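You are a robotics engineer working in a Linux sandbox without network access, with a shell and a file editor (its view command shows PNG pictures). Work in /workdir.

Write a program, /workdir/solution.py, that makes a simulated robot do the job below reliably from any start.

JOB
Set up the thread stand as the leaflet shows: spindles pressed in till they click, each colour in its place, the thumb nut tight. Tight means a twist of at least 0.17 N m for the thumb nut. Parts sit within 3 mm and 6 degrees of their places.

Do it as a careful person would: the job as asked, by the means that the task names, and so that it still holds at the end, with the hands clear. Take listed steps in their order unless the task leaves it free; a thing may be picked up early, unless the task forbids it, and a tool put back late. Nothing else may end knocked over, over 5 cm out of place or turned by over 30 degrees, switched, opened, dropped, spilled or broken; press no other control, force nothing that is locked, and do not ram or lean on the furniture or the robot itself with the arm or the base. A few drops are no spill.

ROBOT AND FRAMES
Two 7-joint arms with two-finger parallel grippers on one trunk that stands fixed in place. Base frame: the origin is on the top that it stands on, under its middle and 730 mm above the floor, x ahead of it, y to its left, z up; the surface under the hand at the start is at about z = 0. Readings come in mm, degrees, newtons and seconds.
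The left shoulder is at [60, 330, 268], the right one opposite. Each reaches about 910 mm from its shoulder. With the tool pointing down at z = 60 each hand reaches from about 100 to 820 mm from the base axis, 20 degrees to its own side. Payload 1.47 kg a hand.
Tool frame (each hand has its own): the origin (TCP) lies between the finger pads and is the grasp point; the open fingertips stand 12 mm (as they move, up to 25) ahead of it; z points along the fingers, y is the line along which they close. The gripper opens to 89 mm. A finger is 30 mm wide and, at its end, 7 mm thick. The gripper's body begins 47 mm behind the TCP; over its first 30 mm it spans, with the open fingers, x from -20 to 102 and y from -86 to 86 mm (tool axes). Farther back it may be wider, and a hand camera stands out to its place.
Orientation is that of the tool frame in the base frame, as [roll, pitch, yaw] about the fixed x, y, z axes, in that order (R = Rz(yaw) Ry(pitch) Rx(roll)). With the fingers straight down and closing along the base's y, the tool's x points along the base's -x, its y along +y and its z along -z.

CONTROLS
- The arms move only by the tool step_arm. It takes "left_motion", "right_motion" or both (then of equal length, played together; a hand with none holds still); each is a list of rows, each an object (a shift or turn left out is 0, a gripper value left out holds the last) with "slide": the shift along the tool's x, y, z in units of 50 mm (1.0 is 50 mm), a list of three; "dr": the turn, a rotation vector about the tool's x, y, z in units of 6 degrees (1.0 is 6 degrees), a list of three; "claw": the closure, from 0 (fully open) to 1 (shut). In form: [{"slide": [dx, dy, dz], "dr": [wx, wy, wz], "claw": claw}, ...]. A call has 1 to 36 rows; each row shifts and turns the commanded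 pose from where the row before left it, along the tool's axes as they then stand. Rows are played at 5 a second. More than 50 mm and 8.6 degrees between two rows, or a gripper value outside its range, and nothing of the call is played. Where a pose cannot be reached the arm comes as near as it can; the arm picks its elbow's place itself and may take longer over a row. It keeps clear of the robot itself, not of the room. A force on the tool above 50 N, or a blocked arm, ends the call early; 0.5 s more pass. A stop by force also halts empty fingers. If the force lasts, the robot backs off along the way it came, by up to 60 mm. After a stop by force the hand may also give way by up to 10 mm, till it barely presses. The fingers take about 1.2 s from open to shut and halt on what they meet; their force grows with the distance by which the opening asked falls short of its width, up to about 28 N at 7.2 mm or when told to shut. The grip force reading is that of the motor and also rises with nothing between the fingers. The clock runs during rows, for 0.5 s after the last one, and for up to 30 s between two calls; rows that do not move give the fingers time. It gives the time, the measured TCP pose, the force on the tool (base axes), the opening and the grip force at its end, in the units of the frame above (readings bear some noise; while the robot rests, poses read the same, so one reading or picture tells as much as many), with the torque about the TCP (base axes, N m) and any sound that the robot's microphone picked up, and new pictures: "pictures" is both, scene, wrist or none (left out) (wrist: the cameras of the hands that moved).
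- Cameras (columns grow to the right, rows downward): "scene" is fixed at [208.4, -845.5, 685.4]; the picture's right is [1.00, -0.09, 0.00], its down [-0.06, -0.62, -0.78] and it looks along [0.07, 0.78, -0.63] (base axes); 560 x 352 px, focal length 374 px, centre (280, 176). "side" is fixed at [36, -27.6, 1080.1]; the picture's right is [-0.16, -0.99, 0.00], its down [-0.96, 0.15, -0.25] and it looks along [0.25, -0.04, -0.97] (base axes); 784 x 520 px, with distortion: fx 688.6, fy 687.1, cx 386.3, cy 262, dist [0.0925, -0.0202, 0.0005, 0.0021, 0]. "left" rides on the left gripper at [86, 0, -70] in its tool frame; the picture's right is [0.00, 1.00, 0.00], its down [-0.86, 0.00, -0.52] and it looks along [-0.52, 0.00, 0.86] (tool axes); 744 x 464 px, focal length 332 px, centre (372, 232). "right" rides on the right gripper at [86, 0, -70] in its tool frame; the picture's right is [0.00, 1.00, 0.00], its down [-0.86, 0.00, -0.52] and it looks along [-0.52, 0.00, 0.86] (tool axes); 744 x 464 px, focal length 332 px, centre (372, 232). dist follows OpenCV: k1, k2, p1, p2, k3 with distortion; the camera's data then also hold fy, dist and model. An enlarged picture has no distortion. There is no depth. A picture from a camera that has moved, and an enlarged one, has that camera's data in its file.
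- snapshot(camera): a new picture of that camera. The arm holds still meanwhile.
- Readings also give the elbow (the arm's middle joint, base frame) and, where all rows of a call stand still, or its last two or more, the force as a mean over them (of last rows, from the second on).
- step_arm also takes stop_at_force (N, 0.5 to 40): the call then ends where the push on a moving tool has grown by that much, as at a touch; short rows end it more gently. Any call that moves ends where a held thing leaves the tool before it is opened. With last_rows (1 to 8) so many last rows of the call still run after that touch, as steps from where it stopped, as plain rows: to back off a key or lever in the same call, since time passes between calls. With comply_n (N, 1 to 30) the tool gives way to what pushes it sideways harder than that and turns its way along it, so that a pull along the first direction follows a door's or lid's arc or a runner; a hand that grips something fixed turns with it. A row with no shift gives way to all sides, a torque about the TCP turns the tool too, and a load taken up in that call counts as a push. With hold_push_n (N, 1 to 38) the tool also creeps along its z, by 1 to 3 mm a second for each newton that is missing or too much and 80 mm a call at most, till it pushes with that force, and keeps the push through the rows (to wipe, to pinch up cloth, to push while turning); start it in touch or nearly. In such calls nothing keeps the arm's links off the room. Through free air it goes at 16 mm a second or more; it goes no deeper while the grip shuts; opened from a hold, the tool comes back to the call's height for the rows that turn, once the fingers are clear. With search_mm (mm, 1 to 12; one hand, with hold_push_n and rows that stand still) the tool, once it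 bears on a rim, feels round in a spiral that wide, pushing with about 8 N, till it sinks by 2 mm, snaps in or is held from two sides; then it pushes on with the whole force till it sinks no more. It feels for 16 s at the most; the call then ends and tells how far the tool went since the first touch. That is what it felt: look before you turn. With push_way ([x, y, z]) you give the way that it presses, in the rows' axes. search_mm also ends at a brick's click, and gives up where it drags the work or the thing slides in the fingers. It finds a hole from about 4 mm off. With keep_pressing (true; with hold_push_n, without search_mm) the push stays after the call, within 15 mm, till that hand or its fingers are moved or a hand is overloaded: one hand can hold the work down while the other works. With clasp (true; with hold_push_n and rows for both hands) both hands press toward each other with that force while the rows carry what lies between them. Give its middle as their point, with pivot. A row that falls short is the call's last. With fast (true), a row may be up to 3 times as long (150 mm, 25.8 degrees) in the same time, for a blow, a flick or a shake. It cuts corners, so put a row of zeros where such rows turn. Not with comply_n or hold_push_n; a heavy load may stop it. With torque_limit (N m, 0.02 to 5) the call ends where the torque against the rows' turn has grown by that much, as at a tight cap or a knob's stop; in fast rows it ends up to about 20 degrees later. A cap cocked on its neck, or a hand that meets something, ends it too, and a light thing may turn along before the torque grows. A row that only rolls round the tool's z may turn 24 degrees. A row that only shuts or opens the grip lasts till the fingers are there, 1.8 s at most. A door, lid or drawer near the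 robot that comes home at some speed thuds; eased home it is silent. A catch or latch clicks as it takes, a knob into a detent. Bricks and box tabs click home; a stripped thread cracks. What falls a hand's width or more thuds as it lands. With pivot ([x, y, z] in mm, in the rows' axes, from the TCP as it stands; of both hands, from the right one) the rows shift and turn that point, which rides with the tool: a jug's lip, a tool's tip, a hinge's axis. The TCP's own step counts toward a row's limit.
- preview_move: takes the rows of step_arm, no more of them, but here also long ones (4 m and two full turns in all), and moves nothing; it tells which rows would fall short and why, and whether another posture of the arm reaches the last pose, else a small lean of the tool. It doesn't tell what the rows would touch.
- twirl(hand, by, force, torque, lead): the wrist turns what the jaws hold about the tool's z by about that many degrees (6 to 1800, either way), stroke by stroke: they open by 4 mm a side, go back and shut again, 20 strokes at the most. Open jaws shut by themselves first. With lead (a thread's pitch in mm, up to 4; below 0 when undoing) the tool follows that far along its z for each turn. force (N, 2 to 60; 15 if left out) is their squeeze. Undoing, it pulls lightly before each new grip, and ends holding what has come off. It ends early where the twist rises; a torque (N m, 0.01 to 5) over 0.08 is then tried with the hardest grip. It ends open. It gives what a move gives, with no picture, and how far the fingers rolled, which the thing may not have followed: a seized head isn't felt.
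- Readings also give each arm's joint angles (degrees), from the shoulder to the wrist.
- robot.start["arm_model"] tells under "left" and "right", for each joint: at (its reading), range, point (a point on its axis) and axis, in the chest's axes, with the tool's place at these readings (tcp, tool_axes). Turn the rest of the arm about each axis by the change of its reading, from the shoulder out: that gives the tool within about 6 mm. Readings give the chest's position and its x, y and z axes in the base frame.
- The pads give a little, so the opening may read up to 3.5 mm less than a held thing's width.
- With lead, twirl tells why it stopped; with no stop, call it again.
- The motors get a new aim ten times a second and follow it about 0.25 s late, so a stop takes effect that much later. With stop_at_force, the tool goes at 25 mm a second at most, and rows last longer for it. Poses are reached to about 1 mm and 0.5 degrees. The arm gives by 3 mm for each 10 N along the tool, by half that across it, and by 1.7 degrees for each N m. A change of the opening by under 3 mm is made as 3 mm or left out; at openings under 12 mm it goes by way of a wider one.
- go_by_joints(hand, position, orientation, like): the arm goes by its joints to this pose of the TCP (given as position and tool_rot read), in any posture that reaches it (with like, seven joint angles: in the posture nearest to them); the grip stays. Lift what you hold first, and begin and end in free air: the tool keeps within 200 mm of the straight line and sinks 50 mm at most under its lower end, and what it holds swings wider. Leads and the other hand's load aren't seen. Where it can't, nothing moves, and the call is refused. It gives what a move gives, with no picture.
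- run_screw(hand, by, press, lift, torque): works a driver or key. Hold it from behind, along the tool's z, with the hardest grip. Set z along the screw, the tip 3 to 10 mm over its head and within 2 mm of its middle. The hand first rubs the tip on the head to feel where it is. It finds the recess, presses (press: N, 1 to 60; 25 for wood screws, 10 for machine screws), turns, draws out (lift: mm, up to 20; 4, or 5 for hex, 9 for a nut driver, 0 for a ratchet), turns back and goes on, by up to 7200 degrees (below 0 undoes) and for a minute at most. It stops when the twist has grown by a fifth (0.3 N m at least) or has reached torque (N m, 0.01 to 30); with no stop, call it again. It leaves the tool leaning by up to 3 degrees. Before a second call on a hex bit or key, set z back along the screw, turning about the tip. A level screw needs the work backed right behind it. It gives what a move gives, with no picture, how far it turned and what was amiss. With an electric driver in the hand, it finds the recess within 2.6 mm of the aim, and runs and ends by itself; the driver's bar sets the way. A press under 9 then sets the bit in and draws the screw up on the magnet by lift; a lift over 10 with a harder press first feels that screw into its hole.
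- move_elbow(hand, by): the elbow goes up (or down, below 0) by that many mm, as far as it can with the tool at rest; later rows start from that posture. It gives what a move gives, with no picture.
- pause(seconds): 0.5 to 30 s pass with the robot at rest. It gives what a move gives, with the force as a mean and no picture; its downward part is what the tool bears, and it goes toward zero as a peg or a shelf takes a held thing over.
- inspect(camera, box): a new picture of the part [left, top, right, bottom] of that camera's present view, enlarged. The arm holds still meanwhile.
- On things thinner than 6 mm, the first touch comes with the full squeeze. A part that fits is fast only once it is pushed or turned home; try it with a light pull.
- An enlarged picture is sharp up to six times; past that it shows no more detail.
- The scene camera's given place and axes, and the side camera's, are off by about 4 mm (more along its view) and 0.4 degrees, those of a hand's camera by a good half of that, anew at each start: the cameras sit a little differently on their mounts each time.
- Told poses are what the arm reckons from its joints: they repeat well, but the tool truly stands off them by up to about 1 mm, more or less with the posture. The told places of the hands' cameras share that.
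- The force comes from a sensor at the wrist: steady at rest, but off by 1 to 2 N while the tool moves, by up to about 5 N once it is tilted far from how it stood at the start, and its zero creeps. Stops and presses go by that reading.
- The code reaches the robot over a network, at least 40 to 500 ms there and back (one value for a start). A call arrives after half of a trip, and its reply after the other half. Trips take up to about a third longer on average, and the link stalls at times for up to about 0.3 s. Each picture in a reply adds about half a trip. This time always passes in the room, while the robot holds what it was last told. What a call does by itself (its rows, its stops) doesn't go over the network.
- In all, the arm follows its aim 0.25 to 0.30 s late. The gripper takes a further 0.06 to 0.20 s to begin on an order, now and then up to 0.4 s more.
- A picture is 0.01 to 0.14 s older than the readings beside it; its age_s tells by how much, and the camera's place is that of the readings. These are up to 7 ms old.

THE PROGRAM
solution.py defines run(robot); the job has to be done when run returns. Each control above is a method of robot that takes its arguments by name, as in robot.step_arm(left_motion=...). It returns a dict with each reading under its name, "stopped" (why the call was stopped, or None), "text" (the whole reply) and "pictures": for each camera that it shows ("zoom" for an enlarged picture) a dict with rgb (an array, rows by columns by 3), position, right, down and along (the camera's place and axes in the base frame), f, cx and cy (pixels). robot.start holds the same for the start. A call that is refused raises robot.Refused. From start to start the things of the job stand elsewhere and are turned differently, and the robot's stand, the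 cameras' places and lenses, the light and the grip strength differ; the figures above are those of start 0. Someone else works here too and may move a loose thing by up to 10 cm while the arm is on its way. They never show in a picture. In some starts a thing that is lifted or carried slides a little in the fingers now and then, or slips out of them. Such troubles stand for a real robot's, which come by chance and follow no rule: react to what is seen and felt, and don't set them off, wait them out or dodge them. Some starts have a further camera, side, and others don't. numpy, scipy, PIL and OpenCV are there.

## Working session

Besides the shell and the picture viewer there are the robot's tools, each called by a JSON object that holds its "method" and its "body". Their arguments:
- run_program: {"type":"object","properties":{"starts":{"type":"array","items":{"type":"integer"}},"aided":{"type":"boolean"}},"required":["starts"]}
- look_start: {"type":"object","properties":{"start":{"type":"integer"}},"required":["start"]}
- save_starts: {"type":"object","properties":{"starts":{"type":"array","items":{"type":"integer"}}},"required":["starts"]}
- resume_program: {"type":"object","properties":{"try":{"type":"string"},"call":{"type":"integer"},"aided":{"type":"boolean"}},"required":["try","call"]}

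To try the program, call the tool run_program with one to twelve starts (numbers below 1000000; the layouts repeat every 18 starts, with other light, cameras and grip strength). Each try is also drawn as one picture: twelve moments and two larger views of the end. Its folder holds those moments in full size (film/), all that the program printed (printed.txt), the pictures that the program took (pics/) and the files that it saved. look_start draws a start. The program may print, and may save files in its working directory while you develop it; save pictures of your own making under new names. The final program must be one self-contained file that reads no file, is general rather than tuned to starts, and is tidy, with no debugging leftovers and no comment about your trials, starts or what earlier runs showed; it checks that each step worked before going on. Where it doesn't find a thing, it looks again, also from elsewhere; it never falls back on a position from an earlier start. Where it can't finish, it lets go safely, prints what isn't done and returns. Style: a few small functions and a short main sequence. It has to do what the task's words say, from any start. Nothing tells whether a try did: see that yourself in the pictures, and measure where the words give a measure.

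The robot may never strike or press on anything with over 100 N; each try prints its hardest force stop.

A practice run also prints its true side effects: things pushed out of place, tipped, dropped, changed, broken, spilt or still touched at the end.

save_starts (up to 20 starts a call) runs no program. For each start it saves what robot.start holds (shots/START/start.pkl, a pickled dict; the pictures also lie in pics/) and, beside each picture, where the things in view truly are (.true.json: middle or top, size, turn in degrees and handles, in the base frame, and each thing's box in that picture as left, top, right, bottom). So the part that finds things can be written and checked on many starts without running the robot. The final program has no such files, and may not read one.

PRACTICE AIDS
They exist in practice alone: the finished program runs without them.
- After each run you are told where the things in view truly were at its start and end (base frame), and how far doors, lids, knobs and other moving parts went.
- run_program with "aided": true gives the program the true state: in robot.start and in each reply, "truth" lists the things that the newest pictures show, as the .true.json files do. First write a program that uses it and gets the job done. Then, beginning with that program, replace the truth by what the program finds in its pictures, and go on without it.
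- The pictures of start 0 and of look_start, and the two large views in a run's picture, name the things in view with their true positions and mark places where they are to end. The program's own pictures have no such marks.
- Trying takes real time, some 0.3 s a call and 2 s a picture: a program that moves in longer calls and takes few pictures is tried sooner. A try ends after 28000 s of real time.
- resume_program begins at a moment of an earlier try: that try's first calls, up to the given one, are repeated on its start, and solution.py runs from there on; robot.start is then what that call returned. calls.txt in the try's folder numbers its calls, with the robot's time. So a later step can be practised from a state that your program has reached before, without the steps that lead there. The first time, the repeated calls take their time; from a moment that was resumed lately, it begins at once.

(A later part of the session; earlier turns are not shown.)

```bash
cd /workdir && cat src/10_geometry.py src/20_models.py src/30_vision.py
```

```text
"""Sets up the thread stand as its leaflet shows, using the two hand cameras and the wrist force sensors.

Lengths are in mm, angles in degrees, forces in N. A pose is a 4x4 matrix in the robot's base frame.
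"""
import re
from contextlib import suppress
from dataclasses import dataclass
from functools import cached_property, lru_cache
from itertools import product

import cv2
import numpy as np
from scipy.optimize import least_squares
from scipy.spatial.transform import Rotation

X, Y, Z = np.eye(3)
FAR = 30.0


# ------------------------------------------------------------------ geometry

def shift(x=0.0, y=0.0, z=0.0):
    pose = np.eye(4)
    pose[:3, 3] = x, y, z
    return pose


def turn(rotation_vector):
    pose = np.eye(4)
    pose[:3, :3] = cv2.Rodrigues(np.radians(np.asarray(rotation_vector, float)))[0]
    return pose


def turn_of(pose):
    return Rotation.from_matrix(pose[:3, :3]).as_rotvec(degrees=True)


def nudged(pose, move=(0, 0, 0), rotation_vector=(0, 0, 0)):
    """The pose moved, and turned about its own origin, both in the base's axes."""
    result = turn(rotation_vector) @ pose
    result[:3, 3] = pose[:3, 3] + move
    return result


def apply(pose, points):
    return np.asarray(points, float) @ pose[:3, :3].T + pose[:3, 3]


def inverse(pose):
    return np.linalg.inv(pose)


def norm(vectors):
    return np.linalg.norm(vectors, axis=-1)


def unit(vectors):
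    return vectors / np.maximum(norm(vectors), 1e-9)[..., None]


def angle_between(a, b):
    return np.degrees(np.arctan2(norm(np.cross(a, b)), a @ b))


def swing(a, b):
    """The rotation vector of the shortest turn from direction a to direction b."""
    return unit(np.cross(a, b) + 1e-8 * X) * angle_between(a, b)


def tilt_of(pose):
    return angle_between(pose[:3, 2], Z)


def some(rows, count):
    return rows[np.linspace(0, len(rows) - 1, min(count, len(rows))).astype(int)]


def grid(half_width, step):
    """Level points around the origin."""
    line = np.arange(-(half_width // step), half_width // step + 1) * step
    return np.array([(x, y, 0) for x in line for y in line])


def circle(count):
    angles = np.arange(count) * 2 * np.pi / count
    return np.stack([np.cos(angles), np.sin(angles)], 1)


class Solid:
    """A convex body between two level outlines of equally many corners."""

    def __init__(self, low, high, z0, z1, pose=np.eye(4)):
        count = len(low)
        self.low = apply(pose, np.c_[low, np.full(count, z0)])
        self.high = apply(pose, np.c_[high, np.full(count, z1)])
        self.corners = np.vstack([self.low, self.high])
        self.least, self.most = self.corners.min(0), self.corners.max(0)
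        sides = unit(np.cross(np.roll(self.low, -1, 0) - self.low, self.high - self.low))
        self.normals = np.vstack([sides, -pose[:3, 2], pose[:3, 2]])
        self.offsets = (self.normals * np.vstack([self.low, self.low[0], self.high[0]])).sum(1)

    def edges(self, spacing):
        """Points along the edges, with each one's direction and the normals of its two faces."""
        count, rows = len(self.low), []
        for i in range(count):
            j = (i + 1) % count
            for a, b, face in ((self.low[i], self.low[j], count), (self.high[i], self.high[j], count + 1),
                               (self.low[j], self.high[j], j)):
                steps = max(1, round(norm(b - a) / spacing)) if norm(b - a) > 0.05 else 0
                rows += [(a + (b - a) * (k + 0.5) / steps, unit(b - a), self.normals[i], self.normals[face])
                         for k in range(steps)]
        return np.array(rows)

    def distance(self, points):
        """Signed distance of the points; it is understated next to an edge."""
        return (points @ self.normals.T - self.offsets).max(-1)

    def hides(self, eye, points, slack=0.15):
        """Which of the points have this body between them and the eye."""
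        start = points @ self.normals.T - self.offsets + slack
        end = eye @ self.normals.T - self.offsets + slack
        crossing = start / np.where(start == end, 1e-9, start - end)
        enter = np.where(start > 0, np.where(end > 0, 2, crossing), 0).max(1)
        leave = np.where((end > 0) & (start <= 0), crossing, 1).min(1)
        return enter < leave


def drum(z0, z1, r0, r1=None, at=(0, 0), count=48, pose=np.eye(4)):
    outline = circle(count) / np.cos(np.pi / count)
    return Solid(outline * r0 + at, outline * (r1 or r0) + at, z0, z1, pose)


def rim(z, radius, at=(0, 0), count=32, facing=1, square=False):
    """The edge of a round or square hole in a level face, in the form of Solid.edges."""
    out = circle(count)
    points = out / np.abs(out).max(1, keepdims=True) if square else out
    out = np.trunc(points * 1.001) if square else out
    rows = np.zeros((count, 4, 3))
    rows[:, 0], rows[:, 1, :2], rows[:, 2] = np.c_[points * radius + at, np.full(count, z)], out[:, ::-1] * [-1, 1], Z * facing
    return rows[norm(out) < 1.1]


def block(xs, ys, zs, radius=0, pose=np.eye(4)):
    (x0, x1), (y0, y1) = sorted(xs), sorted(ys)
    centres = [(x1 - radius, y1 - radius), (x0 + radius, y1 - radius),
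               (x0 + radius, y0 + radius), (x1 - radius, y0 + radius)]
    arcs = [np.roll(circle(24), -6 * k, 0)[:7 if radius else 1] * radius + centre for k, centre in enumerate(centres)]
    return Solid(np.vstack(arcs), np.vstack(arcs), *zs, pose)


class Shape:
    """A rigid thing made of solids. Its marks are rims of holes: they are seen, but hide nothing."""

    def __init__(self, *solids, marks=(), spacing=1.5, true_to=0.45, bare=0):
        self.solids, self.marks, self.spacing, self.true_to = solids, marks, spacing, true_to
        self.bare = solids[len(solids) - bare:]
        self.corners = np.vstack([solid.corners for solid in solids])
        self.middle = (self.corners.min(0) + self.corners.max(0)) / 2
        self.radius = norm(self.corners - self.middle).max()

    @cached_property
    def edges(self):
        return np.vstack([solid.edges(self.spacing) for solid in self.solids] + list(self.marks))

    def contour(self, eye):
        """The points and directions of the creases and outlines that are seen from the eye."""
        points, directions, first, second = self.edges.transpose(1, 0, 2)
        front = [((eye - points) * normals).sum(1) > 0 for normals in (first, second)]
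        sharp = (first * second).sum(1) < 0.85
        seen = np.flatnonzero(np.where(sharp, front[0] | front[1], front[0] ^ front[1]))
        probes = points + 2 * first * (norm(second) == 0)[:, None]
        for solid in self.solids:
            seen = seen[~solid.hides(eye, probes[seen])]
        return points[seen], directions[seen]

    def hides(self, eye, points):
        hidden = np.zeros(len(points), bool)
        near = norm(np.cross(self.middle - eye, unit(points - eye))) < self.radius
        for solid in self.solids if near.any() else ():
            hidden[near] |= solid.hides(eye, points[near], -0.2)
        return hidden

    def skin(self, eye):
        """Points at which the eye sees the thing's colour."""
        points = self.core
        for solid in self.bare:
            points = points[~solid.hides(eye, points)]
        return points

    @cached_property
    def core(self):
        """Points a little way inside the first solid."""
        first = self.solids[0]
        return some(self.feelers[first.distance(self.feelers) < 0.7], 120) * 0.8 + first.corners.mean(0) * 0.2

    def girths(self, heights):
        """The width along y at these heights."""
        return 2 * np.max([np.interp(heights, (solid.least[2], solid.most[2]), (solid.low[:, 1].max(), solid.high[:, 1].max()), 0, 0)
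                           for solid in self.solids], 0)

    @cached_property
    def feelers(self):
        """Edge points about 4 mm apart."""
        points = self.edges[:, 0]
        return points[np.unique(np.floor(points / 4), axis=0, return_index=True)[1]]

    def gap_to(self, points, radii=0.0):
        """How near the points (or balls around them) come to the shape, up to FAR."""
        gap = FAR
        for solid in self.solids:
            near = np.maximum(solid.least - points, points - solid.most).max(1) - radii < gap
            if near.any():
                gap = min(gap, (solid.distance(points[near]) - np.broadcast_to(radii, near.shape)[near]).min())
        return gap


def gap_between(shape, pose, other, other_pose):
    """How near two shapes come, up to FAR; below 0 where they overlap."""
    relative = inverse(pose) @ other_pose
    corners = apply(relative, other.corners)
    if np.maximum(shape.corners.min(0) - corners.max(0), corners.min(0) - shape.corners.max(0)).max() > FAR:
        return FAR
    return min(shape.gap_to(apply(relative, other.feelers)), other.gap_to(apply(inverse(relative), shape.feelers)))


# ------------------------------------------------------------------ the kit

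# In the stand's frame x runs to the right and y to the mast, as in the leaflet's view from above.
PLATE_TOP, SEAT_TOP, PIN_TOP, SOCKET_TOP = 20.0, 32.0, 34.8, 50.0
SEATS = ((-75, -10), (0, -10), (75, -10))
PINS = ((-37.5, -47), (37.5, -47))
SOCKET = (0, 42)
BOARD_TOP = 8.0
RACK_SPINDLES = ((-15, -65), (-15, 0), (-15, 65))
RACK_MAST = (80, 50)


def post(at, half, zs):
    return block((at[0] - half, at[0] + half), (at[1] - half, at[1] + half), zs)


STAND = Shape(
    block((-124.8, 124.8), (-61.7, 61.7), (4, 18.7), 21.6), post(SOCKET, 11.3, (PLATE_TOP, SOCKET_TOP)),
    *[drum(PLATE_TOP, SEAT_TOP, 25.85, at=at) for at in SEATS],
    *[drum(PLATE_TOP, PIN_TOP - 1, 2.6, at=at, count=12) for at in PINS],
    marks=[rim(*size, at, 24) for at in SEATS for size in ((SEAT_TOP, 5.5), (SEAT_TOP - 1.5, 4.05))]
    + [rim(PIN_TOP, 1.6, at, 12) for at in PINS], spacing=4)
RACK = Shape(
    block((-125, 125), (-105, 105), (0, BOARD_TOP), 10), post(RACK_MAST, 12.6, (BOARD_TOP, 42)),
    *[drum(BOARD_TOP, 30, 10, at=at, count=24) for at in RACK_SPINDLES], spacing=4)
TRAY = Shape(block((-125, 125), (-110, 110), (0, BOARD_TOP), 10),
             *[block((74, 113), (y - 4.5, y + 4.5), (BOARD_TOP, 20)) for y in (-55, 55)], spacing=4)
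SHEET = shift(z=8) @ turn(-60 * Y)
LEAFLET = Shape(block((11.5, 78), (-169, -32), (0, 0.1), 12, SHEET), block((0, 297), (-210, 210), (-2, 0), 0, SHEET), spacing=8)
BOBBIN = Shape(drum(0.8, 10.8, 9.9), drum(0, 0.8, 10.45), drum(10.8, 11.6, 10.45),
               marks=[rim(11.6, 3.3), rim(0, 3.3, facing=-1)], bare=2)
SPINDLE = Shape(drum(1, 99, 4, count=24), drum(0, 1, 3, 4, count=24), drum(99, 100, 4, 3, count=24), spacing=3)
HOLDER = Shape(drum(0, 34, 17.1, 12), marks=[rim(34, 4.45)])
CONE = Shape(drum(5.5, 70.7, 24, 15.7), drum(0, 5.5, 25.1, 24.1), drum(70.7, 78, 11.25, 10.05), marks=[rim(78, 6.8)], bare=2)
MAST = Shape(post((0, 0), 6, (0, 180.4)), post((0, 0), 4, (180.4, 188)),
             drum(188, 196.4, 3, count=16), drum(196.4, 198, 3, 2, count=16), spacing=3)
BAR = Shape(block((-92, 92), (-10, 10), (0, 8)), *[drum(4, 5, 5.7, at=(x, -27.2), count=24) for x, _ in SEATS],
            marks=[rim(8, 4.4, square=True)], spacing=3)
NUT = Shape(drum(10.8, 18.9, 11.3), drum(0, 10.8, 7.95), drum(18.9, 21.1, 11.3, 9.75), true_to=0.9)


# ------------------------------------------------------------------ pictures

WAYS = 12
LOOSE = (5, 5, 4, 0.4, 0.4, 1)
SCATTER = np.random.default_rng(0).normal(size=(3000, 6)) * np.linspace(0.3, 1.3, 3000)[:, None]


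def camera_pose(shot):
    pose = shift(*shot['position'])
    pose[:3, :3] = Rotation.from_matrix(np.array([shot['right'], shot['down'], shot['along']]).T).as_matrix()
    return pose


def table_grey(rgb):
    """The colour of the bare table, from a picture that shows much of it."""
    pixels = rgb[:len(rgb) * 5 // 8:4, ::4][15:, 37:-37].reshape(-1, 3).astype(float)
    return np.median(pixels[(np.ptp(pixels, axis=1) < 0.25 * pixels.max(1)) & (pixels.max(1) > 50)], 0)


class Picture:
    """A hand camera's picture. grey is the table's colour in it; screens are (shape, pose) pairs that hide things."""

    def __init__(self, shot, camera, grey=None, screens=()):
        self.rgb, self.focal, self.camera, self.grey, self.screens = shot['rgb'], shot['f'], camera, grey, screens
        self.centre = np.array([shot['cx'], shot['cy']]) - 0.5
        self.size = np.array(self.rgb.shape[1::-1])

    @property
    def eye(self):
        return self.camera[:3, 3]

    @cached_property
    def tones(self):
        return np.log(cv2.GaussianBlur(self.rgb.astype(np.float32), (0, 0), 0.8) + 60)

    @cached_property
    def colours(self):
        """A mask for each colour."""
        rgb = np.log((cv2.GaussianBlur(self.rgb.astype(np.float32), (0, 0), 0.8) + 4) / (self.grey + 4))
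        red, blue, light = rgb[..., 0] - rgb[..., 1], rgb[..., 2] - rgb[..., 1], rgb.max(-1)
        masks = {'green': red < -0.11,
                 'red': red + 0.6 * blue > 0.24,
                 'blue': (blue > 0.05) & (blue - 0.1 * light > 0.13),
                 'yellow': (blue < -0.42) & (light > -0.9) | (blue < -0.15) & (light > 0.35),
                 'black': (light < -0.5) & (red < 0.23) & (blue < 0.08),
                 'wood': (red > 0.13) & (blue < -0.2) & (light > -0.7),
                 'steel': (np.abs(red) < 0.12) & (np.abs(blue + 0.06) < 0.12) & self.busy}
        return {name: mask.astype(np.float32) for name, mask in masks.items()}

    @cached_property
    def slopes(self):
        """The tones' gradients as complex numbers, squared so that opposite ones add up."""
        return (((cv2.Sobel(self.tones, -1, 1, 0) + 1j * cv2.Sobel(self.tones, -1, 0, 1)) / 4) ** 2).sum(-1)

    @property
    def busy(self):
        """A mask of what lies within a few mm of an edge."""
        to_edge = cv2.distanceTransform((np.abs(self.slopes) < 0.06 ** 2).astype(np.uint8), cv2.DIST_L2, 3)
        return to_edge < 5 * self.focal / self.eye[2]

    def edge_maps(self, reach):
        """For each of WAYS directions, how clear an edge across it is within reach (pixels) of each pixel."""
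        clearness = np.clip((np.sqrt(np.abs(self.slopes)) - 0.03) / 0.1, 0, 1)
        disc, maps = cv2.getStructuringElement(cv2.MORPH_ELLIPSE, (int(reach) * 2 + 1,) * 2), []
        for way in range(WAYS):
            across = np.cos(np.angle(self.slopes) - 2 * np.pi * way / WAYS) > 0.8
            maps.append(cv2.GaussianBlur(cv2.dilate((clearness * across).astype(np.float32), disc), (0, 0), 0.3 + reach / 2))
        return np.pad(maps, ((0, 0), (1, 1), (1, 1)), constant_values=0.4)

    def project(self, points, camera=None):
        camera = self.camera if camera is None else camera
        local = (points - camera[:3, 3]) @ camera[:3, :3]
        return self.centre + self.focal * local[..., :2] / np.maximum(local[..., 2:], 1)

    def cells(self, points):
        """The rows and columns of the points in a map that has a rim of one pixel for all outside the picture."""
        pixels = np.clip(self.project(points) + 1.5, 0, self.size + 1).astype(int)
        return pixels[..., 1], pixels[..., 0]

    def normals(self, points, directions):
        return unit(self.project(points + 0.1 * directions) - self.project(points))[:, ::-1] * [1, -1]

    def ways(self, points, directions):
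        return np.round(np.arctan2(*self.normals(points, directions).T[::-1]) * WAYS / np.pi).astype(int) % WAYS

    def contour(self, shape, pose):
        points, directions = shape.contour(apply(inverse(pose), self.eye))
        return apply(pose, points), directions @ pose[:3, :3].T

    def shown_contour(self, shape, pose):
        points, directions = self.contour(shape, pose)
        shown = self.shows(points)
        return points[shown], directions[shown]

    def on_level(self, pixels, height):
        """Where the rays through the pixels meet a level plane."""
        flat = (np.asarray(pixels, float) - self.centre) / self.focal
        rays = np.concatenate([flat, np.ones_like(flat[..., :1])], -1) @ self.camera[:3, :3].T
        return self.eye + rays * (height - self.eye[2]) / np.minimum(rays[..., 2:], -0.05)

    def scale(self, point):
        """Pixels per mm at a point."""
        return self.focal / max((point - self.eye) @ self.camera[:3, 2], 20)

    def shows(self, points, border=3):
        pixels = self.project(points)
        shown = ((pixels > border) & (pixels < self.size - 1 - border)).all(-1)
        for shape, pose in self.screens:
            shown[shown] = ~shape.hides(apply(inverse(pose), self.eye), apply(inverse(pose), points[shown]))
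        return shown

    @cached_property
    def uncovered(self):
        """A mask of all but the screens."""
        pixels = np.dstack(np.meshgrid(*[np.arange(1.5, length, 4) for length in self.size]))
        mask = self.shows(self.on_level(pixels.reshape(-1, 2), PLATE_TOP + 2), 0).reshape(pixels.shape[:2])
        return cv2.erode(mask.astype(np.uint8).repeat(4, 0).repeat(4, 1), np.ones((5, 5), np.uint8))

    def sample(self, image, pixels):
        flat = pixels.reshape(len(pixels), -1, 2).astype(np.float32)
        values = cv2.remap(image, flat, None, cv2.INTER_LINEAR, borderMode=cv2.BORDER_REPLICATE)
        return values.reshape(*pixels.shape[:-1], -1)

    def edges_near(self, pixels, normals, reach):
        """How far along each normal the likeliest edge lies, and how clear it is (0 to 1)."""
        steps = np.arange(-np.ceil(reach) - 2, np.ceil(reach) + 3)
        lines = pixels[:, None] + steps[:, None] * normals[:, None]
        along = (normals[:, ::-1] * [1, -1])[:, None]
        tones = np.mean([self.sample(self.tones, lines + k * along) for k in (-1.5, 0, 1.5)], 0)
        slope = norm(tones[:, 2:] - tones[:, :-2])
        before, peak, after, steps = slope[:, :-2], slope[:, 1:-1], slope[:, 2:], steps[2:-2]
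        clearness = np.clip((peak - 0.02) / 0.06, 0, None) * ((peak >= before) & (peak > after))
        best = np.arange(len(pixels)), (np.sqrt(clearness) * np.exp(-1.5 * (steps / reach) ** 2)).argmax(1)
        fraction = (before - after)[best] / np.minimum(2 * (before - 2 * peak + after)[best], -1e-6)
        return steps[best[1]] + np.clip(fraction, -1, 1), np.minimum(clearness[best], 1)


@dataclass
class Match:
    """Contour points of a shape, paired with edges in a picture."""
    points: np.ndarray
    pixels: np.ndarray
    normals: np.ndarray
    weights: np.ndarray
    tolerance: float

    def misses(self, picture, pose, camera=None):
        seen = picture.project(apply(pose, self.points), camera)
        return ((seen - self.pixels) * self.normals).sum(1) / self.tolerance


def match_edges(picture, shape, pose, reach):
    points, directions = picture.shown_contour(shape, pose)
    pixels, normals = picture.project(points), picture.normals(points, directions)
    reach = max(reach * picture.scale(apply(pose, shape.middle)), 2)
    offsets, clearness = picture.edges_near(pixels, normals, reach) if len(points) else np.zeros((2, 0))
    tolerance = reach / 3
    weights = np.sqrt(clearness / (1 + (offsets / tolerance) ** 2))
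    return Match(apply(inverse(pose), points), pixels + offsets[:, None] * normals, normals, weights, tolerance)


def scatter_scores(picture, shape, guess, spread, about):
    """How well the contour lies on edges after each of many small moves away from the guess."""
    points, directions = (some(rows, 120) for rows in picture.shown_contour(shape, guess))
    local, moves = apply(inverse(about), points), (SCATTER * spread)[:, None]
    moved = apply(about, local + moves[..., :3] + np.cross(np.radians(moves[..., 3:]), local))
    edges = picture.edge_maps(0.2 * max(spread[:3]) * picture.scale(apply(guess, shape.middle)))
    return edges[(picture.ways(points, directions), *picture.cells(moved))].sum(1)


def fit_edges(pictures, shape, guess, spread, about=None, in_view=0.0):
    """Lays a shape's contour on the pictures' edges. Gives the pose and the share of the contour that agrees.

    spread says how far the pose may be from the guess: three shifts and three turns in the frame about, else in
    the base's axes at the shape's middle. What is missing from the share in_view counts as not agreeing.
    """
    def pose_at(values):
        move, rotation = (values * spread).reshape(2, 3)
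        return about @ shift(*move) @ turn(rotation) @ inverse(about) @ guess

    def refined(values, reach):
        def residuals(values):
            pose = pose_at(values)
            return np.concatenate([m.weights * m.misses(p, pose) for p, m in zip(pictures, matches)] + [3 * values])

        for near in np.maximum(np.geomspace(reach, 0.7 * shape.true_to, 4 + int(2 * reach)), shape.true_to):
            matches = [match_edges(picture, shape, pose_at(values), near) for picture in pictures]
            values = gauss_newton(residuals, values)
        weights = np.concatenate([m.weights for m in matches])
        return pose_at(values), (weights > 0.5).sum() / max(len(weights), in_view * whole, 30)

    about = shift(*apply(guess, shape.middle)) if about is None else about
    whole = sum(len(picture.contour(shape, guess)[0]) for picture in pictures)
    scores = sum(scatter_scores(picture, shape, guess, spread, about) for picture in pictures)
    return best([refined(np.zeros(6), 3)] + [refined(values, 1.5) for values in SCATTER[np.argsort(-scores)[:3]]])


def best(fits):
    return max(fits, key=lambda fit: fit[1])


def gauss_newton(residuals, values, step=1e-3):
    now = residuals(values)
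    slopes = np.array([(residuals(values + step * axis) - now) / step for axis in np.eye(len(values))]).T
    return values - np.linalg.lstsq(slopes, now, rcond=None)[0]


def fit_mount(pictures, shape, guess):
    """From pictures of one shape taken from several sides: the camera's offset on its mount, and the shape's pose."""
    spread = np.array([3, 3, 3, 0.3, 0.3, 0.3, 5, 5, 0.5, 0.1, 0.1, 3])

    def poses_at(values):
        move, rotation, *nudge = (values * spread).reshape(4, 3)
        return shift(*move) @ turn(rotation), nudged(guess, *nudge)

    def residuals(values):
        offset, pose = poses_at(values)
        misses = [m.weights * m.misses(p, pose, p.camera @ offset) for p, m in zip(pictures, matches)]
        return np.concatenate(misses + [10 * values])

    matches = [match_edges(p, shape, fit_edges([p], shape, guess, LOOSE)[0], 0.5) for p in pictures]
    values = np.zeros(12)
    for _ in range(3):
        values = gauss_newton(residuals, values)
    return poses_at(values)
```

```bash
cd /workdir && cat src/40_robot.py src/45_kinds.py src/47_search.py src/50_hand.py
```

```text
# ------------------------------------------------------------------ the robot's body

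DOWN = turn(180 * X)
TRUNK = Shape(block((-110, 84), (-28, 28), (85, 125)), drum(0, 85, 52, count=16),
              drum(0, 700, 26, count=12, pose=shift(z=115) @ turn(-14 * Y)), spacing=6)
COLUMN = Shape(drum(0, 16, 65, count=24), drum(16, 320, 46, count=24), spacing=6)
TABLE = Shape(block((-2000, 2000), (-2000, 2000), (-500, 0)), spacing=4000)


def tool_turn(yaw, pitch=0.0):
    """Fingers down and the camera toward yaw; a positive pitch lifts the camera over the fingers."""
    return turn(yaw * Z) @ DOWN @ turn(pitch * Y)


def tip_reach(opening):
    return np.interp(opening, (0, 12, 25, 40, 60, 75, 89), (24.4, 25.1, 25.1, 24, 20.9, 17.2, 12.3))


@lru_cache(None)
def finger_shape(opening):
    tip, half, solids = tip_reach(opening), opening / 2, []
    for side in (-1, 1):
        for width, ys, zs in ((15, (half, half + 7), (tip - 45, tip)), (8, (half, half + 14), (tip - 45, tip - 9)),
                              (15, (half + 2, half + 21), (tip - 56, tip - 36)),
                              (15, (8 + half / 2, half + 20), (-60, tip - 52)),
                              (8, (half + 5, half + 40), (-60, tip - 50)), (8, (20, 54 + 0.8 * half), (-100, tip - 59))):
            solids.append(block((-width, width), side * np.array(ys), zs))
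    return Shape(*solids, spacing=3)


@lru_cache(None)
def hand_shape(*openings):
    """The gripper with its camera, and with its fingers at each of the openings."""
    body = Solid(block((-37, 37), (-46, 46), (0, 1)).low[:, :2], block((-21, 21), (-51, 51), (0, 1)).low[:, :2], -150, -47)
    return Shape(*[solid for opening in openings for solid in finger_shape(opening).solids], body,
                 drum(-290, -150, 42, count=16), block((-10, 10), (35, 56), (-176, -154)),
                 block((-56, -20), (-18, 18), (-122, -85)), block((74, 110), (-14, 14), (-105, -68)),
                 block((20, 80), (-7, 7), (-132, -92)), spacing=5)


class Chain:
    """An arm's kinematics."""

    def __init__(self, model, chest):
        self.rest, self.limits = np.array(model['at']), np.array(model['range'])
        self.points, self.axes = apply(chest, model['point']), np.array(model['axis']) @ chest[:3, :3].T
        self.tool = shift(*model['tcp'])
        self.tool[:3, :3] = np.array(model['tool_axes']).T
        self.tool = chest @ self.tool
        self.shoulder = self.points[0]

    def forward(self, joints):
        """A point on each joint's axis, the axes, and the tool's pose."""
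        frame, points, axes = np.eye(4), [], []
        for point, axis, angle in zip(self.points, self.axes, joints - self.rest):
            points.append(frame[:3, :3] @ point + frame[:3, 3])
            axes.append(frame[:3, :3] @ axis)
            joint = turn(axis * angle)
            joint[:3, 3] = point - joint[:3, :3] @ point
            frame = frame @ joint
        return np.array(points), np.array(axes), frame @ self.tool

    def solve(self, pose, swivel):
        """Joint angles for a pose, with the third joint at swivel; None where there are none."""
        way = pose[:3, 3] - 247 * pose[:3, 2] - self.shoulder
        heading = np.degrees(np.arctan2(way[1], way[0])) * np.sign(self.axes[0, 2])
        joints = np.array([heading - swivel, -15, swivel, 115, 0, 80, 0])
        _, axes, tool = self.forward(joints)
        joints[6] = turn_of(pose @ inverse(tool)) @ axes[6]
        moving = [0, 1, 3, 4, 5, 6]
        for _ in range(25):
            points, axes, tool = self.forward(joints)
            error = np.r_[(pose - tool)[:3, 3] / 300, cv2.Rodrigues(pose[:3, :3] @ tool[:3, :3].T)[0].ravel()]
            if norm(error) < 1e-3:
                joints[6] = (joints[6] + 180) % 360 - 180
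                return joints if self.is_usable(joints) else None
            slopes = np.c_[np.cross(axes, tool[:3, 3] - points) / 300, axes][moving]
            step = np.linalg.solve(slopes @ slopes.T + 1e-3 * np.eye(6), slopes @ error)
            joints[moving] += np.degrees(step / max(1, norm(step) / 0.6))
        return None

    def is_usable(self, joints):
        """Whether the joints are off their stops, the wrist is bent and the forearm is clear of the shoulder."""
        slack = np.minimum(joints - self.limits[:, 0], self.limits[:, 1] - joints)
        return slack.min() > 4 and slack[3] > 4 + 0.12 * abs(joints[2]) and slack[6] > 12 and joints[5] > 12

    def may_reach(self, pose):
        return 60 < norm((pose[:3, 3] - 247 * pose[:3, 2] - self.shoulder)[:2]) < 750

    def balls(self, joints):
        """Centres and radii of balls that cover the links from the shoulder to the wrist."""
        points, axes, _ = self.forward(joints)
        shoulder, elbow, wrist = points[[1, 3, 5]]
        centres = [shoulder + 72 * axes[1], shoulder - 72 * axes[1], elbow + 72 * axes[3], elbow - 72 * axes[3],
                   wrist + 45 * axes[5], wrist - 45 * axes[5],
                   *np.linspace(shoulder, elbow, 5), *np.linspace(elbow, wrist, 7)[1:]]
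        return np.array(centres), np.array([50] * 6 + [60] * 10 + [48])


# ------------------------------------------------------------------ the things and their places

ROUND = 24
PLAY = 8
PITCHES = (0, 15, -15, 30, -30, 45, -45, 60, -60, 75, 90, -90, -120, -135, 150)


@dataclass
class Grip:
    """The tool's pose in a part's frame, the width between the pads, and how awkward that hold is."""
    tool: np.ndarray
    width: int
    cost: float = 0.0

    @property
    def pitch(self):
        return angle_between(self.tool[:3, 2], -Z)


@dataclass(eq=False)
class Kind:
    """What the things of one make have in common."""
    shape: Shape
    step: float             # the spacing of the places at which it is sought
    tilts: tuple = (0,)     # the tilts at which it may come to rest
    levels: tuple = (4,)    # about how high its support may be
    faces: float = 180      # how far it may be turned away from the robot
    turns: int = 1          # in how many turns about its axis it is the same
    flips: bool = False     # whether either end may be up
    heights: tuple = ()     # points on its axis that may be gripped
    bites: tuple = ()       # where such a point may lie on the pads: aside from their middle, and in from their tips
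    entry: float = 0        # how far it slides on or into its host
    peek: float = 0         # how far it is held aside so that the camera sees its host
    steepest: float = 95    # the greatest pitch of a grip with which it is put in its place
    topples: float = 0      # let go at a smaller tilt than this it ends up standing; 0 if it cannot stand

    def resting(self, attitude, spot):
        """The pose with that attitude, its middle over the spot and its lowest point level with it."""
        pose = attitude @ shift(*-self.shape.middle)
        return nudged(pose, spot - Z * apply(pose, self.shape.corners)[:, 2].min())

    @cached_property
    def rests(self):
        """Its resting poses over the origin."""
        poses = []
        for tilt, level in product(self.tilts, self.levels):
            sweep = np.sin(np.radians(tilt)) if self.turns == ROUND else 1
            count = 1 + int(sweep * self.faces / 45 * self.shape.radius / self.step)
            poses += [self.resting(turn(yaw * Z) @ turn(tilt * X), level * Z)
                      for yaw in np.linspace(-self.faces, self.faces, count, endpoint=False)]
        return poses

    def alike(self, pose):
        """The poses that come to the same as this one."""
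        if self.turns == ROUND:
            pose = pose @ turn(-Z * np.degrees(np.arctan2(pose[2, 0], pose[2, 1])))
        ends = [np.eye(4), shift(*2 * self.shape.middle) @ DOWN][:1 + self.flips]
        return np.array([pose @ end @ turn(Z * 360 * k / self.turns) for end in ends for k in range(self.turns)])

    def can_be_fitted(self, grip):
        """Whether it can be put in its place with that grip; what is screwed on has to be in line with the tool."""
        return grip.pitch < self.steepest and (self is not NUTS or norm(apply(grip.tool, 20 * Z)[:2]) < 2.5)

    @cached_property
    def grips(self):
        grips, along = [], np.arange(-30, 31)
        for pitch, height, (aside, bite), side in product(PITCHES, self.heights, self.bites, (1, -1)):
            sine, cosine = np.sin(np.radians(pitch)), np.cos(np.radians(pitch))
            on_pad = (np.abs(side * aside + along * sine) <= 15) & (bite + along * cosine >= 0) | (along == 0)
            girths = self.shape.girths(height + along[on_pad])
            width = round(girths.max())
            cost = 0.4 * (self.heights.index(height) + self.bites.index((aside, bite))) + 12 / (girths > 0).sum()
            for yaw in (0, 180)[:1 + (self.turns == 1)] if aside or side > 0 else ():
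                tool = shift(z=height) @ tool_turn(yaw, pitch) @ shift(-side * aside, 0, bite - tip_reach(width))
                if gap_between(hand_shape(width + PLAY), tool, self.shape, np.eye(4)) > 1:
                    grips.append(Grip(tool, width, cost))
        return grips


STANDS = Kind(STAND, 8)
RACKS = Kind(RACK, 8, levels=(0,))
TRAYS = Kind(TRAY, 8, levels=(0,), faces=90)
LEAFLETS = Kind(LEAFLET, 8, levels=(7,), faces=20)
BOBBINS = Kind(BOBBIN, 2, (0, 30, 60, 90), (4, 24), turns=ROUND, flips=True,
               heights=(6, 8), bites=((0, 4), (7, 4), (12, 3)), entry=15, steepest=50, topples=35)
SPINDLES = Kind(SPINDLE, 3, (90, 70), (4, 24), turns=ROUND, flips=True,
                heights=(85, 93, 70, 50), bites=((0, 13), (0, 2.8), (10, 1.6)), entry=12)
HOLDERS = Kind(HOLDER, 3, (0, 20, 70, 98, 125, 180), (4, 24), turns=ROUND,
               heights=(26, 17), bites=((0, 8), (7, 8), (10, 5)), entry=88, steepest=50, topples=22)
CONES = Kind(CONE, 4, (0, 16, 45, 75, 98, 115), (4, 24), turns=ROUND,
             heights=(60, 45), bites=((0, 8), (10, 5)), entry=88, topples=12)
MASTS = Kind(MAST, 4, (90, 70, 110), (4, 24), turns=4, heights=(160, 130, 100), bites=((0, 18), (0, 4.5), (10, 3.3)), entry=30)
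BARS = Kind(BAR, 5, levels=(4, 20), heights=(4,), bites=((25, 2.8), (45, 2.8)), entry=18, peek=28, steepest=35, topples=5)
NUTS = Kind(NUT, 2, (0, 25, 75, 100, 155, 180), (4, 24), turns=ROUND,
            heights=(15,), bites=((0, 6), (10, 3)), entry=10, steepest=6, topples=18)


@dataclass(eq=False)
class Thing:
    """A thing on the table."""
    name: str
    kind: Kind
    colour: str
    host: object = None     # the thing that a part goes on
    seat: object = None     # its place in the host's frame
    base: object = None     # the thing in which it is stuck at present
    pose: object = None     # where it was last seen, or is likely to be
    hint: object = None     # while it is lost: the pose about which to seek it
    done: bool = False

    @property
    def lost(self):
        return self.pose is None or self.hint is not None

    @property
    def shape(self):
        return self.kind.shape

    @property
    def middle(self):
        return apply(self.pose, self.shape.middle)

    @property
    def corners(self):
        return apply(self.pose, self.shape.corners)

    @property
    def place(self):
        return self.host.pose @ self.seat

    @property
    def offset(self):
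        """A part's pose in the frame of its place."""
        return min(inverse(self.place) @ self.kind.alike(self.pose), key=lambda offset: -np.trace(offset))

    @property
    def height(self):
        return self.offset[2, 3]

    @property
    def is_rod(self):
        return self.kind in (SPINDLES, MASTS)

    def doubt(self, why):
        """Marks the thing as lost, and gives the Setback to raise."""
        self.hint = self.pose if self.hint is None else self.hint
        return Setback(f'the {self.name} {why}')


def parts_in_order(stand):
    """The parts in the leaflet's order."""
    sides = ('left', 'middle', 'right')
    bobbins = [Thing(f'{colour} bobbin', BOBBINS, colour, stand, shift(*at, PLATE_TOP))
               for colour, at in zip(('red', 'blue'), PINS)]
    spindles = [Thing(f'{side} spindle', SPINDLES, 'steel', stand, shift(*at, PLATE_TOP)) for side, at in zip(sides, SEATS)]
    holders = [Thing(f'{side} cone holder', HOLDERS, 'black', stand, shift(*at, SEAT_TOP)) for side, at in zip(sides, SEATS)]
    cones = [Thing(f'{colour} cone', CONES, colour, stand, shift(*at, SEAT_TOP))
             for colour, at in zip(('red', 'yellow', 'blue'), SEATS)]
    mast = Thing('mast', MASTS, 'steel', stand, shift(*SOCKET, PLATE_TOP))
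    bar = Thing('guide bar', BARS, 'black', mast, shift(z=180.4))
    return [*bobbins, *spindles, *holders, *cones, mast, bar, Thing('thumb nut', NUTS, 'yellow', mast, shift(z=188.4))]


def search(picture, thing, centre, half_width, step):
    """Tries a thing's resting poses all over a square of the table. Gives (pose, score) pairs, the likeliest first."""
    shape, scale = thing.shape, picture.scale(centre)
    mask, edges = picture.colours[thing.colour] * picture.uncovered, picture.edge_maps(0.5 * step * scale)
    to_colour = np.pad(cv2.distanceTransform((mask == 0).astype(np.uint8), cv2.DIST_L2, 3), 1, mode='edge') / scale
    mask, found, offsets = np.pad(mask, 1, constant_values=0.6), [], grid(min(10 * step, half_width), step)
    for tile, rest in product(grid(half_width + 10 * step, 21 * step) + centre * (X + Y), thing.kind.rests):
        pose = shift(*tile) @ rest
        spots = offsets[to_colour[picture.cells(apply(pose, shape.core.mean(0)) + offsets)] < 9 + thing.kind.step]
        if len(spots):
            skin = apply(pose, some(shape.skin(apply(inverse(pose), picture.eye)), 30))
            shares = mask[picture.cells(skin + spots[:, None])].sum(1) / max(len(skin), 3)
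            spots, shares = spots[shares > 0.3], shares[shares > 0.3]
        if len(spots):
            points, directions = (some(rows, 100) for rows in picture.contour(shape, pose))
            scores = edges[(picture.ways(points, directions), *picture.cells(points + spots[:, None]))].mean(1) * np.sqrt(shares)
            found.append((nudged(pose, spots[scores.argmax()]), scores.max()))
    return sorted(found, key=lambda fit: -fit[1])


# ------------------------------------------------------------------ moving and looking

SWIVELS = (0, 30, -30, 55, -55, 75, -75)
OPEN = 89


class Setback(Exception):
    """A step did not go as planned; look again and start it anew."""


class NoWay(Setback):
    """An arm cannot get to a pose."""


class GiveUp(Exception):
    """The job cannot be finished."""


class Link:
    """The robot and its newest readings."""

    def __init__(self, robot):
        self.robot, self.readings, self.still, self.clicked = robot, robot.start, True, False

    def call(self, control, **arguments):
        try:
            reply = getattr(self.robot, control)(**arguments)
        except self.robot.Refused as refusal:
            raise NoWay(f'{control} was refused: {refusal}') from None
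        if 'time' in reply:
            self.readings, self.still = reply, control == 'pause'
        self.clicked |= bool(re.search('heard:.*(snap|click)', reply['text']))
        return reply

    def settle(self):
        if not self.still:
            self.call('pause', seconds=0.5)


class Hand:
    """One arm with its gripper and camera."""

    def __init__(self, link, name):
        self.link, self.name = link, name
        start = link.robot.start
        chest = shift(*start['chest position'])
        chest[:3, :3] = np.array(start['chest axes']).T
        self.chain = Chain(start['arm_model'][name], chest)
        shot = link.call('snapshot', camera=name)['pictures'][name]
        self.lens = Picture(shot, np.eye(4))
        self.told_mount = inverse(self.pose) @ camera_pose(shot)
        self.mount = self.told_mount
        self.park = shift(self.chain.shoulder[0] + 300, self.chain.shoulder[1], 330) @ tool_turn(0, 12)
        self.park_joints = self.chain.solve(self.park, 0)
        self.grey, self.load, self.load_pose, self.load_home = None, None, None, None
        self.aim = self.pose

    def read(self, reading):
        return np.array(self.link.readings[f'{self.name}_{reading}'])

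    @property
    def pose(self):
        pose = shift(*self.read('position'))
        pose[:3, :3] = Rotation.from_euler('xyz', self.read('tool_rot'), degrees=True).as_matrix()
        return pose

    @property
    def joints(self):
        return self.read('joint angles')

    @property
    def opening(self):
        return float(self.read('opening'))

    def command(self, control, goal=None, **arguments):
        """Runs a control and keeps track of the commanded pose and the load. Tells why it stopped early, or None."""
        stopped = self.link.call(control, **arguments)['stopped']
        arrived = goal is not None and not stopped and norm((self.pose - goal)[:3, 3]) < 3
        self.aim = goal if arrived else self.pose
        if self.load:
            self.load.pose = self.pose @ self.load_pose
            if self.opening < 3 or 'left the tool' in (stopped or ''):
                self.lose_load()
        return stopped

    def unload(self):
        """Stops tracking the load. Over its place or where it came from, it is likely to slide down there."""
        part, self.load = self.load, None
        part.hint = part.pose
        for haunt in (self.load_home, part.place):
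            if norm((apply(haunt, part.shape.middle) - apply(part.hint, part.shape.middle))[:2]) < 10:
                part.pose = haunt
        return part

    def lose_load(self):
        part = self.unload()
        self.set_opening(np.ptp(part.shape.solids[0].corners[:, 1]) + PLAY)
        self.slide(70 * Z, stop_at_force=10)
        raise part.doubt('slipped out of the fingers')

    def play(self, rows, goal=None, **options):
        return self.command('step_arm', goal, **{f'{self.name}_motion': rows}, **options)

    def set_opening(self, opening):
        if abs(opening - self.opening) > 2:
            self.play([{'claw': float(np.clip(1 - opening / OPEN, 0, 1))}], self.aim)

    def glide(self, goal, pace=25.0, **options):
        """Moves in a straight line, by about pace mm a row. Tells why it stopped early, or None."""
        step = inverse(self.aim) @ goal
        count = int(np.clip(np.ceil(max(norm(step[:3, 3]) / pace, norm(turn_of(step)) / 5)), 1, 36))
        rotation = turn_of(step) / count
        rows = [{'slide': (turn(-k * rotation)[:3, :3] @ step[:3, 3] / count / 50).tolist(),
                 'dr': (rotation / 6).tolist()} for k in range(count)]
        return self.play(rows, goal, **options)

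    def slide(self, move, pace=25.0, **options):
        return self.glide(nudged(self.aim, move), pace, **options)

    def swing_to(self, pose, joints):
        angles = Rotation.from_matrix(pose[:3, :3]).as_euler('xyz', degrees=True)
        stopped = self.command('go_by_joints', pose, hand=self.name, position=pose[:3, 3].tolist(),
                               orientation=angles.tolist(), like=joints.tolist())
        if stopped:
            raise Setback(stopped)

    def look(self, points=None, border=8.0, screens=()):
        """A picture, enlarged so that it just holds the points with a border (mm) around them."""
        self.link.settle()
        box = None if points is None else self.box_around(points, border)
        if box is None:
            shot = self.link.call('snapshot', camera=self.name)['pictures'][self.name]
        else:
            shot = self.link.call('inspect', camera=self.name, box=box)['pictures']['zoom']
        tool = camera_pose(shot) @ inverse(self.told_mount)
        return Picture(shot, tool @ self.mount, self.grey, [(finger_shape(round(self.opening)), tool), *screens])

    def box_around(self, points, border):
        local = apply(inverse(self.pose @ self.mount), np.atleast_2d(points))
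        pixels, size = self.lens.project(local), self.lens.size
        low, high = np.clip(pixels.min(0), 0, size), np.clip(pixels.max(0), 0, size)
        share = max(((high - low + 2 * border * self.lens.scale(local.mean(0))) / size).max(), 1 / 6)
        if share > 0.9:
            return None
        corner = np.clip((low + high - share * size) / 2, 0, (1 - share) * size)
        return [round(float(value)) for value in (*corner, *(corner + share * size))]
```

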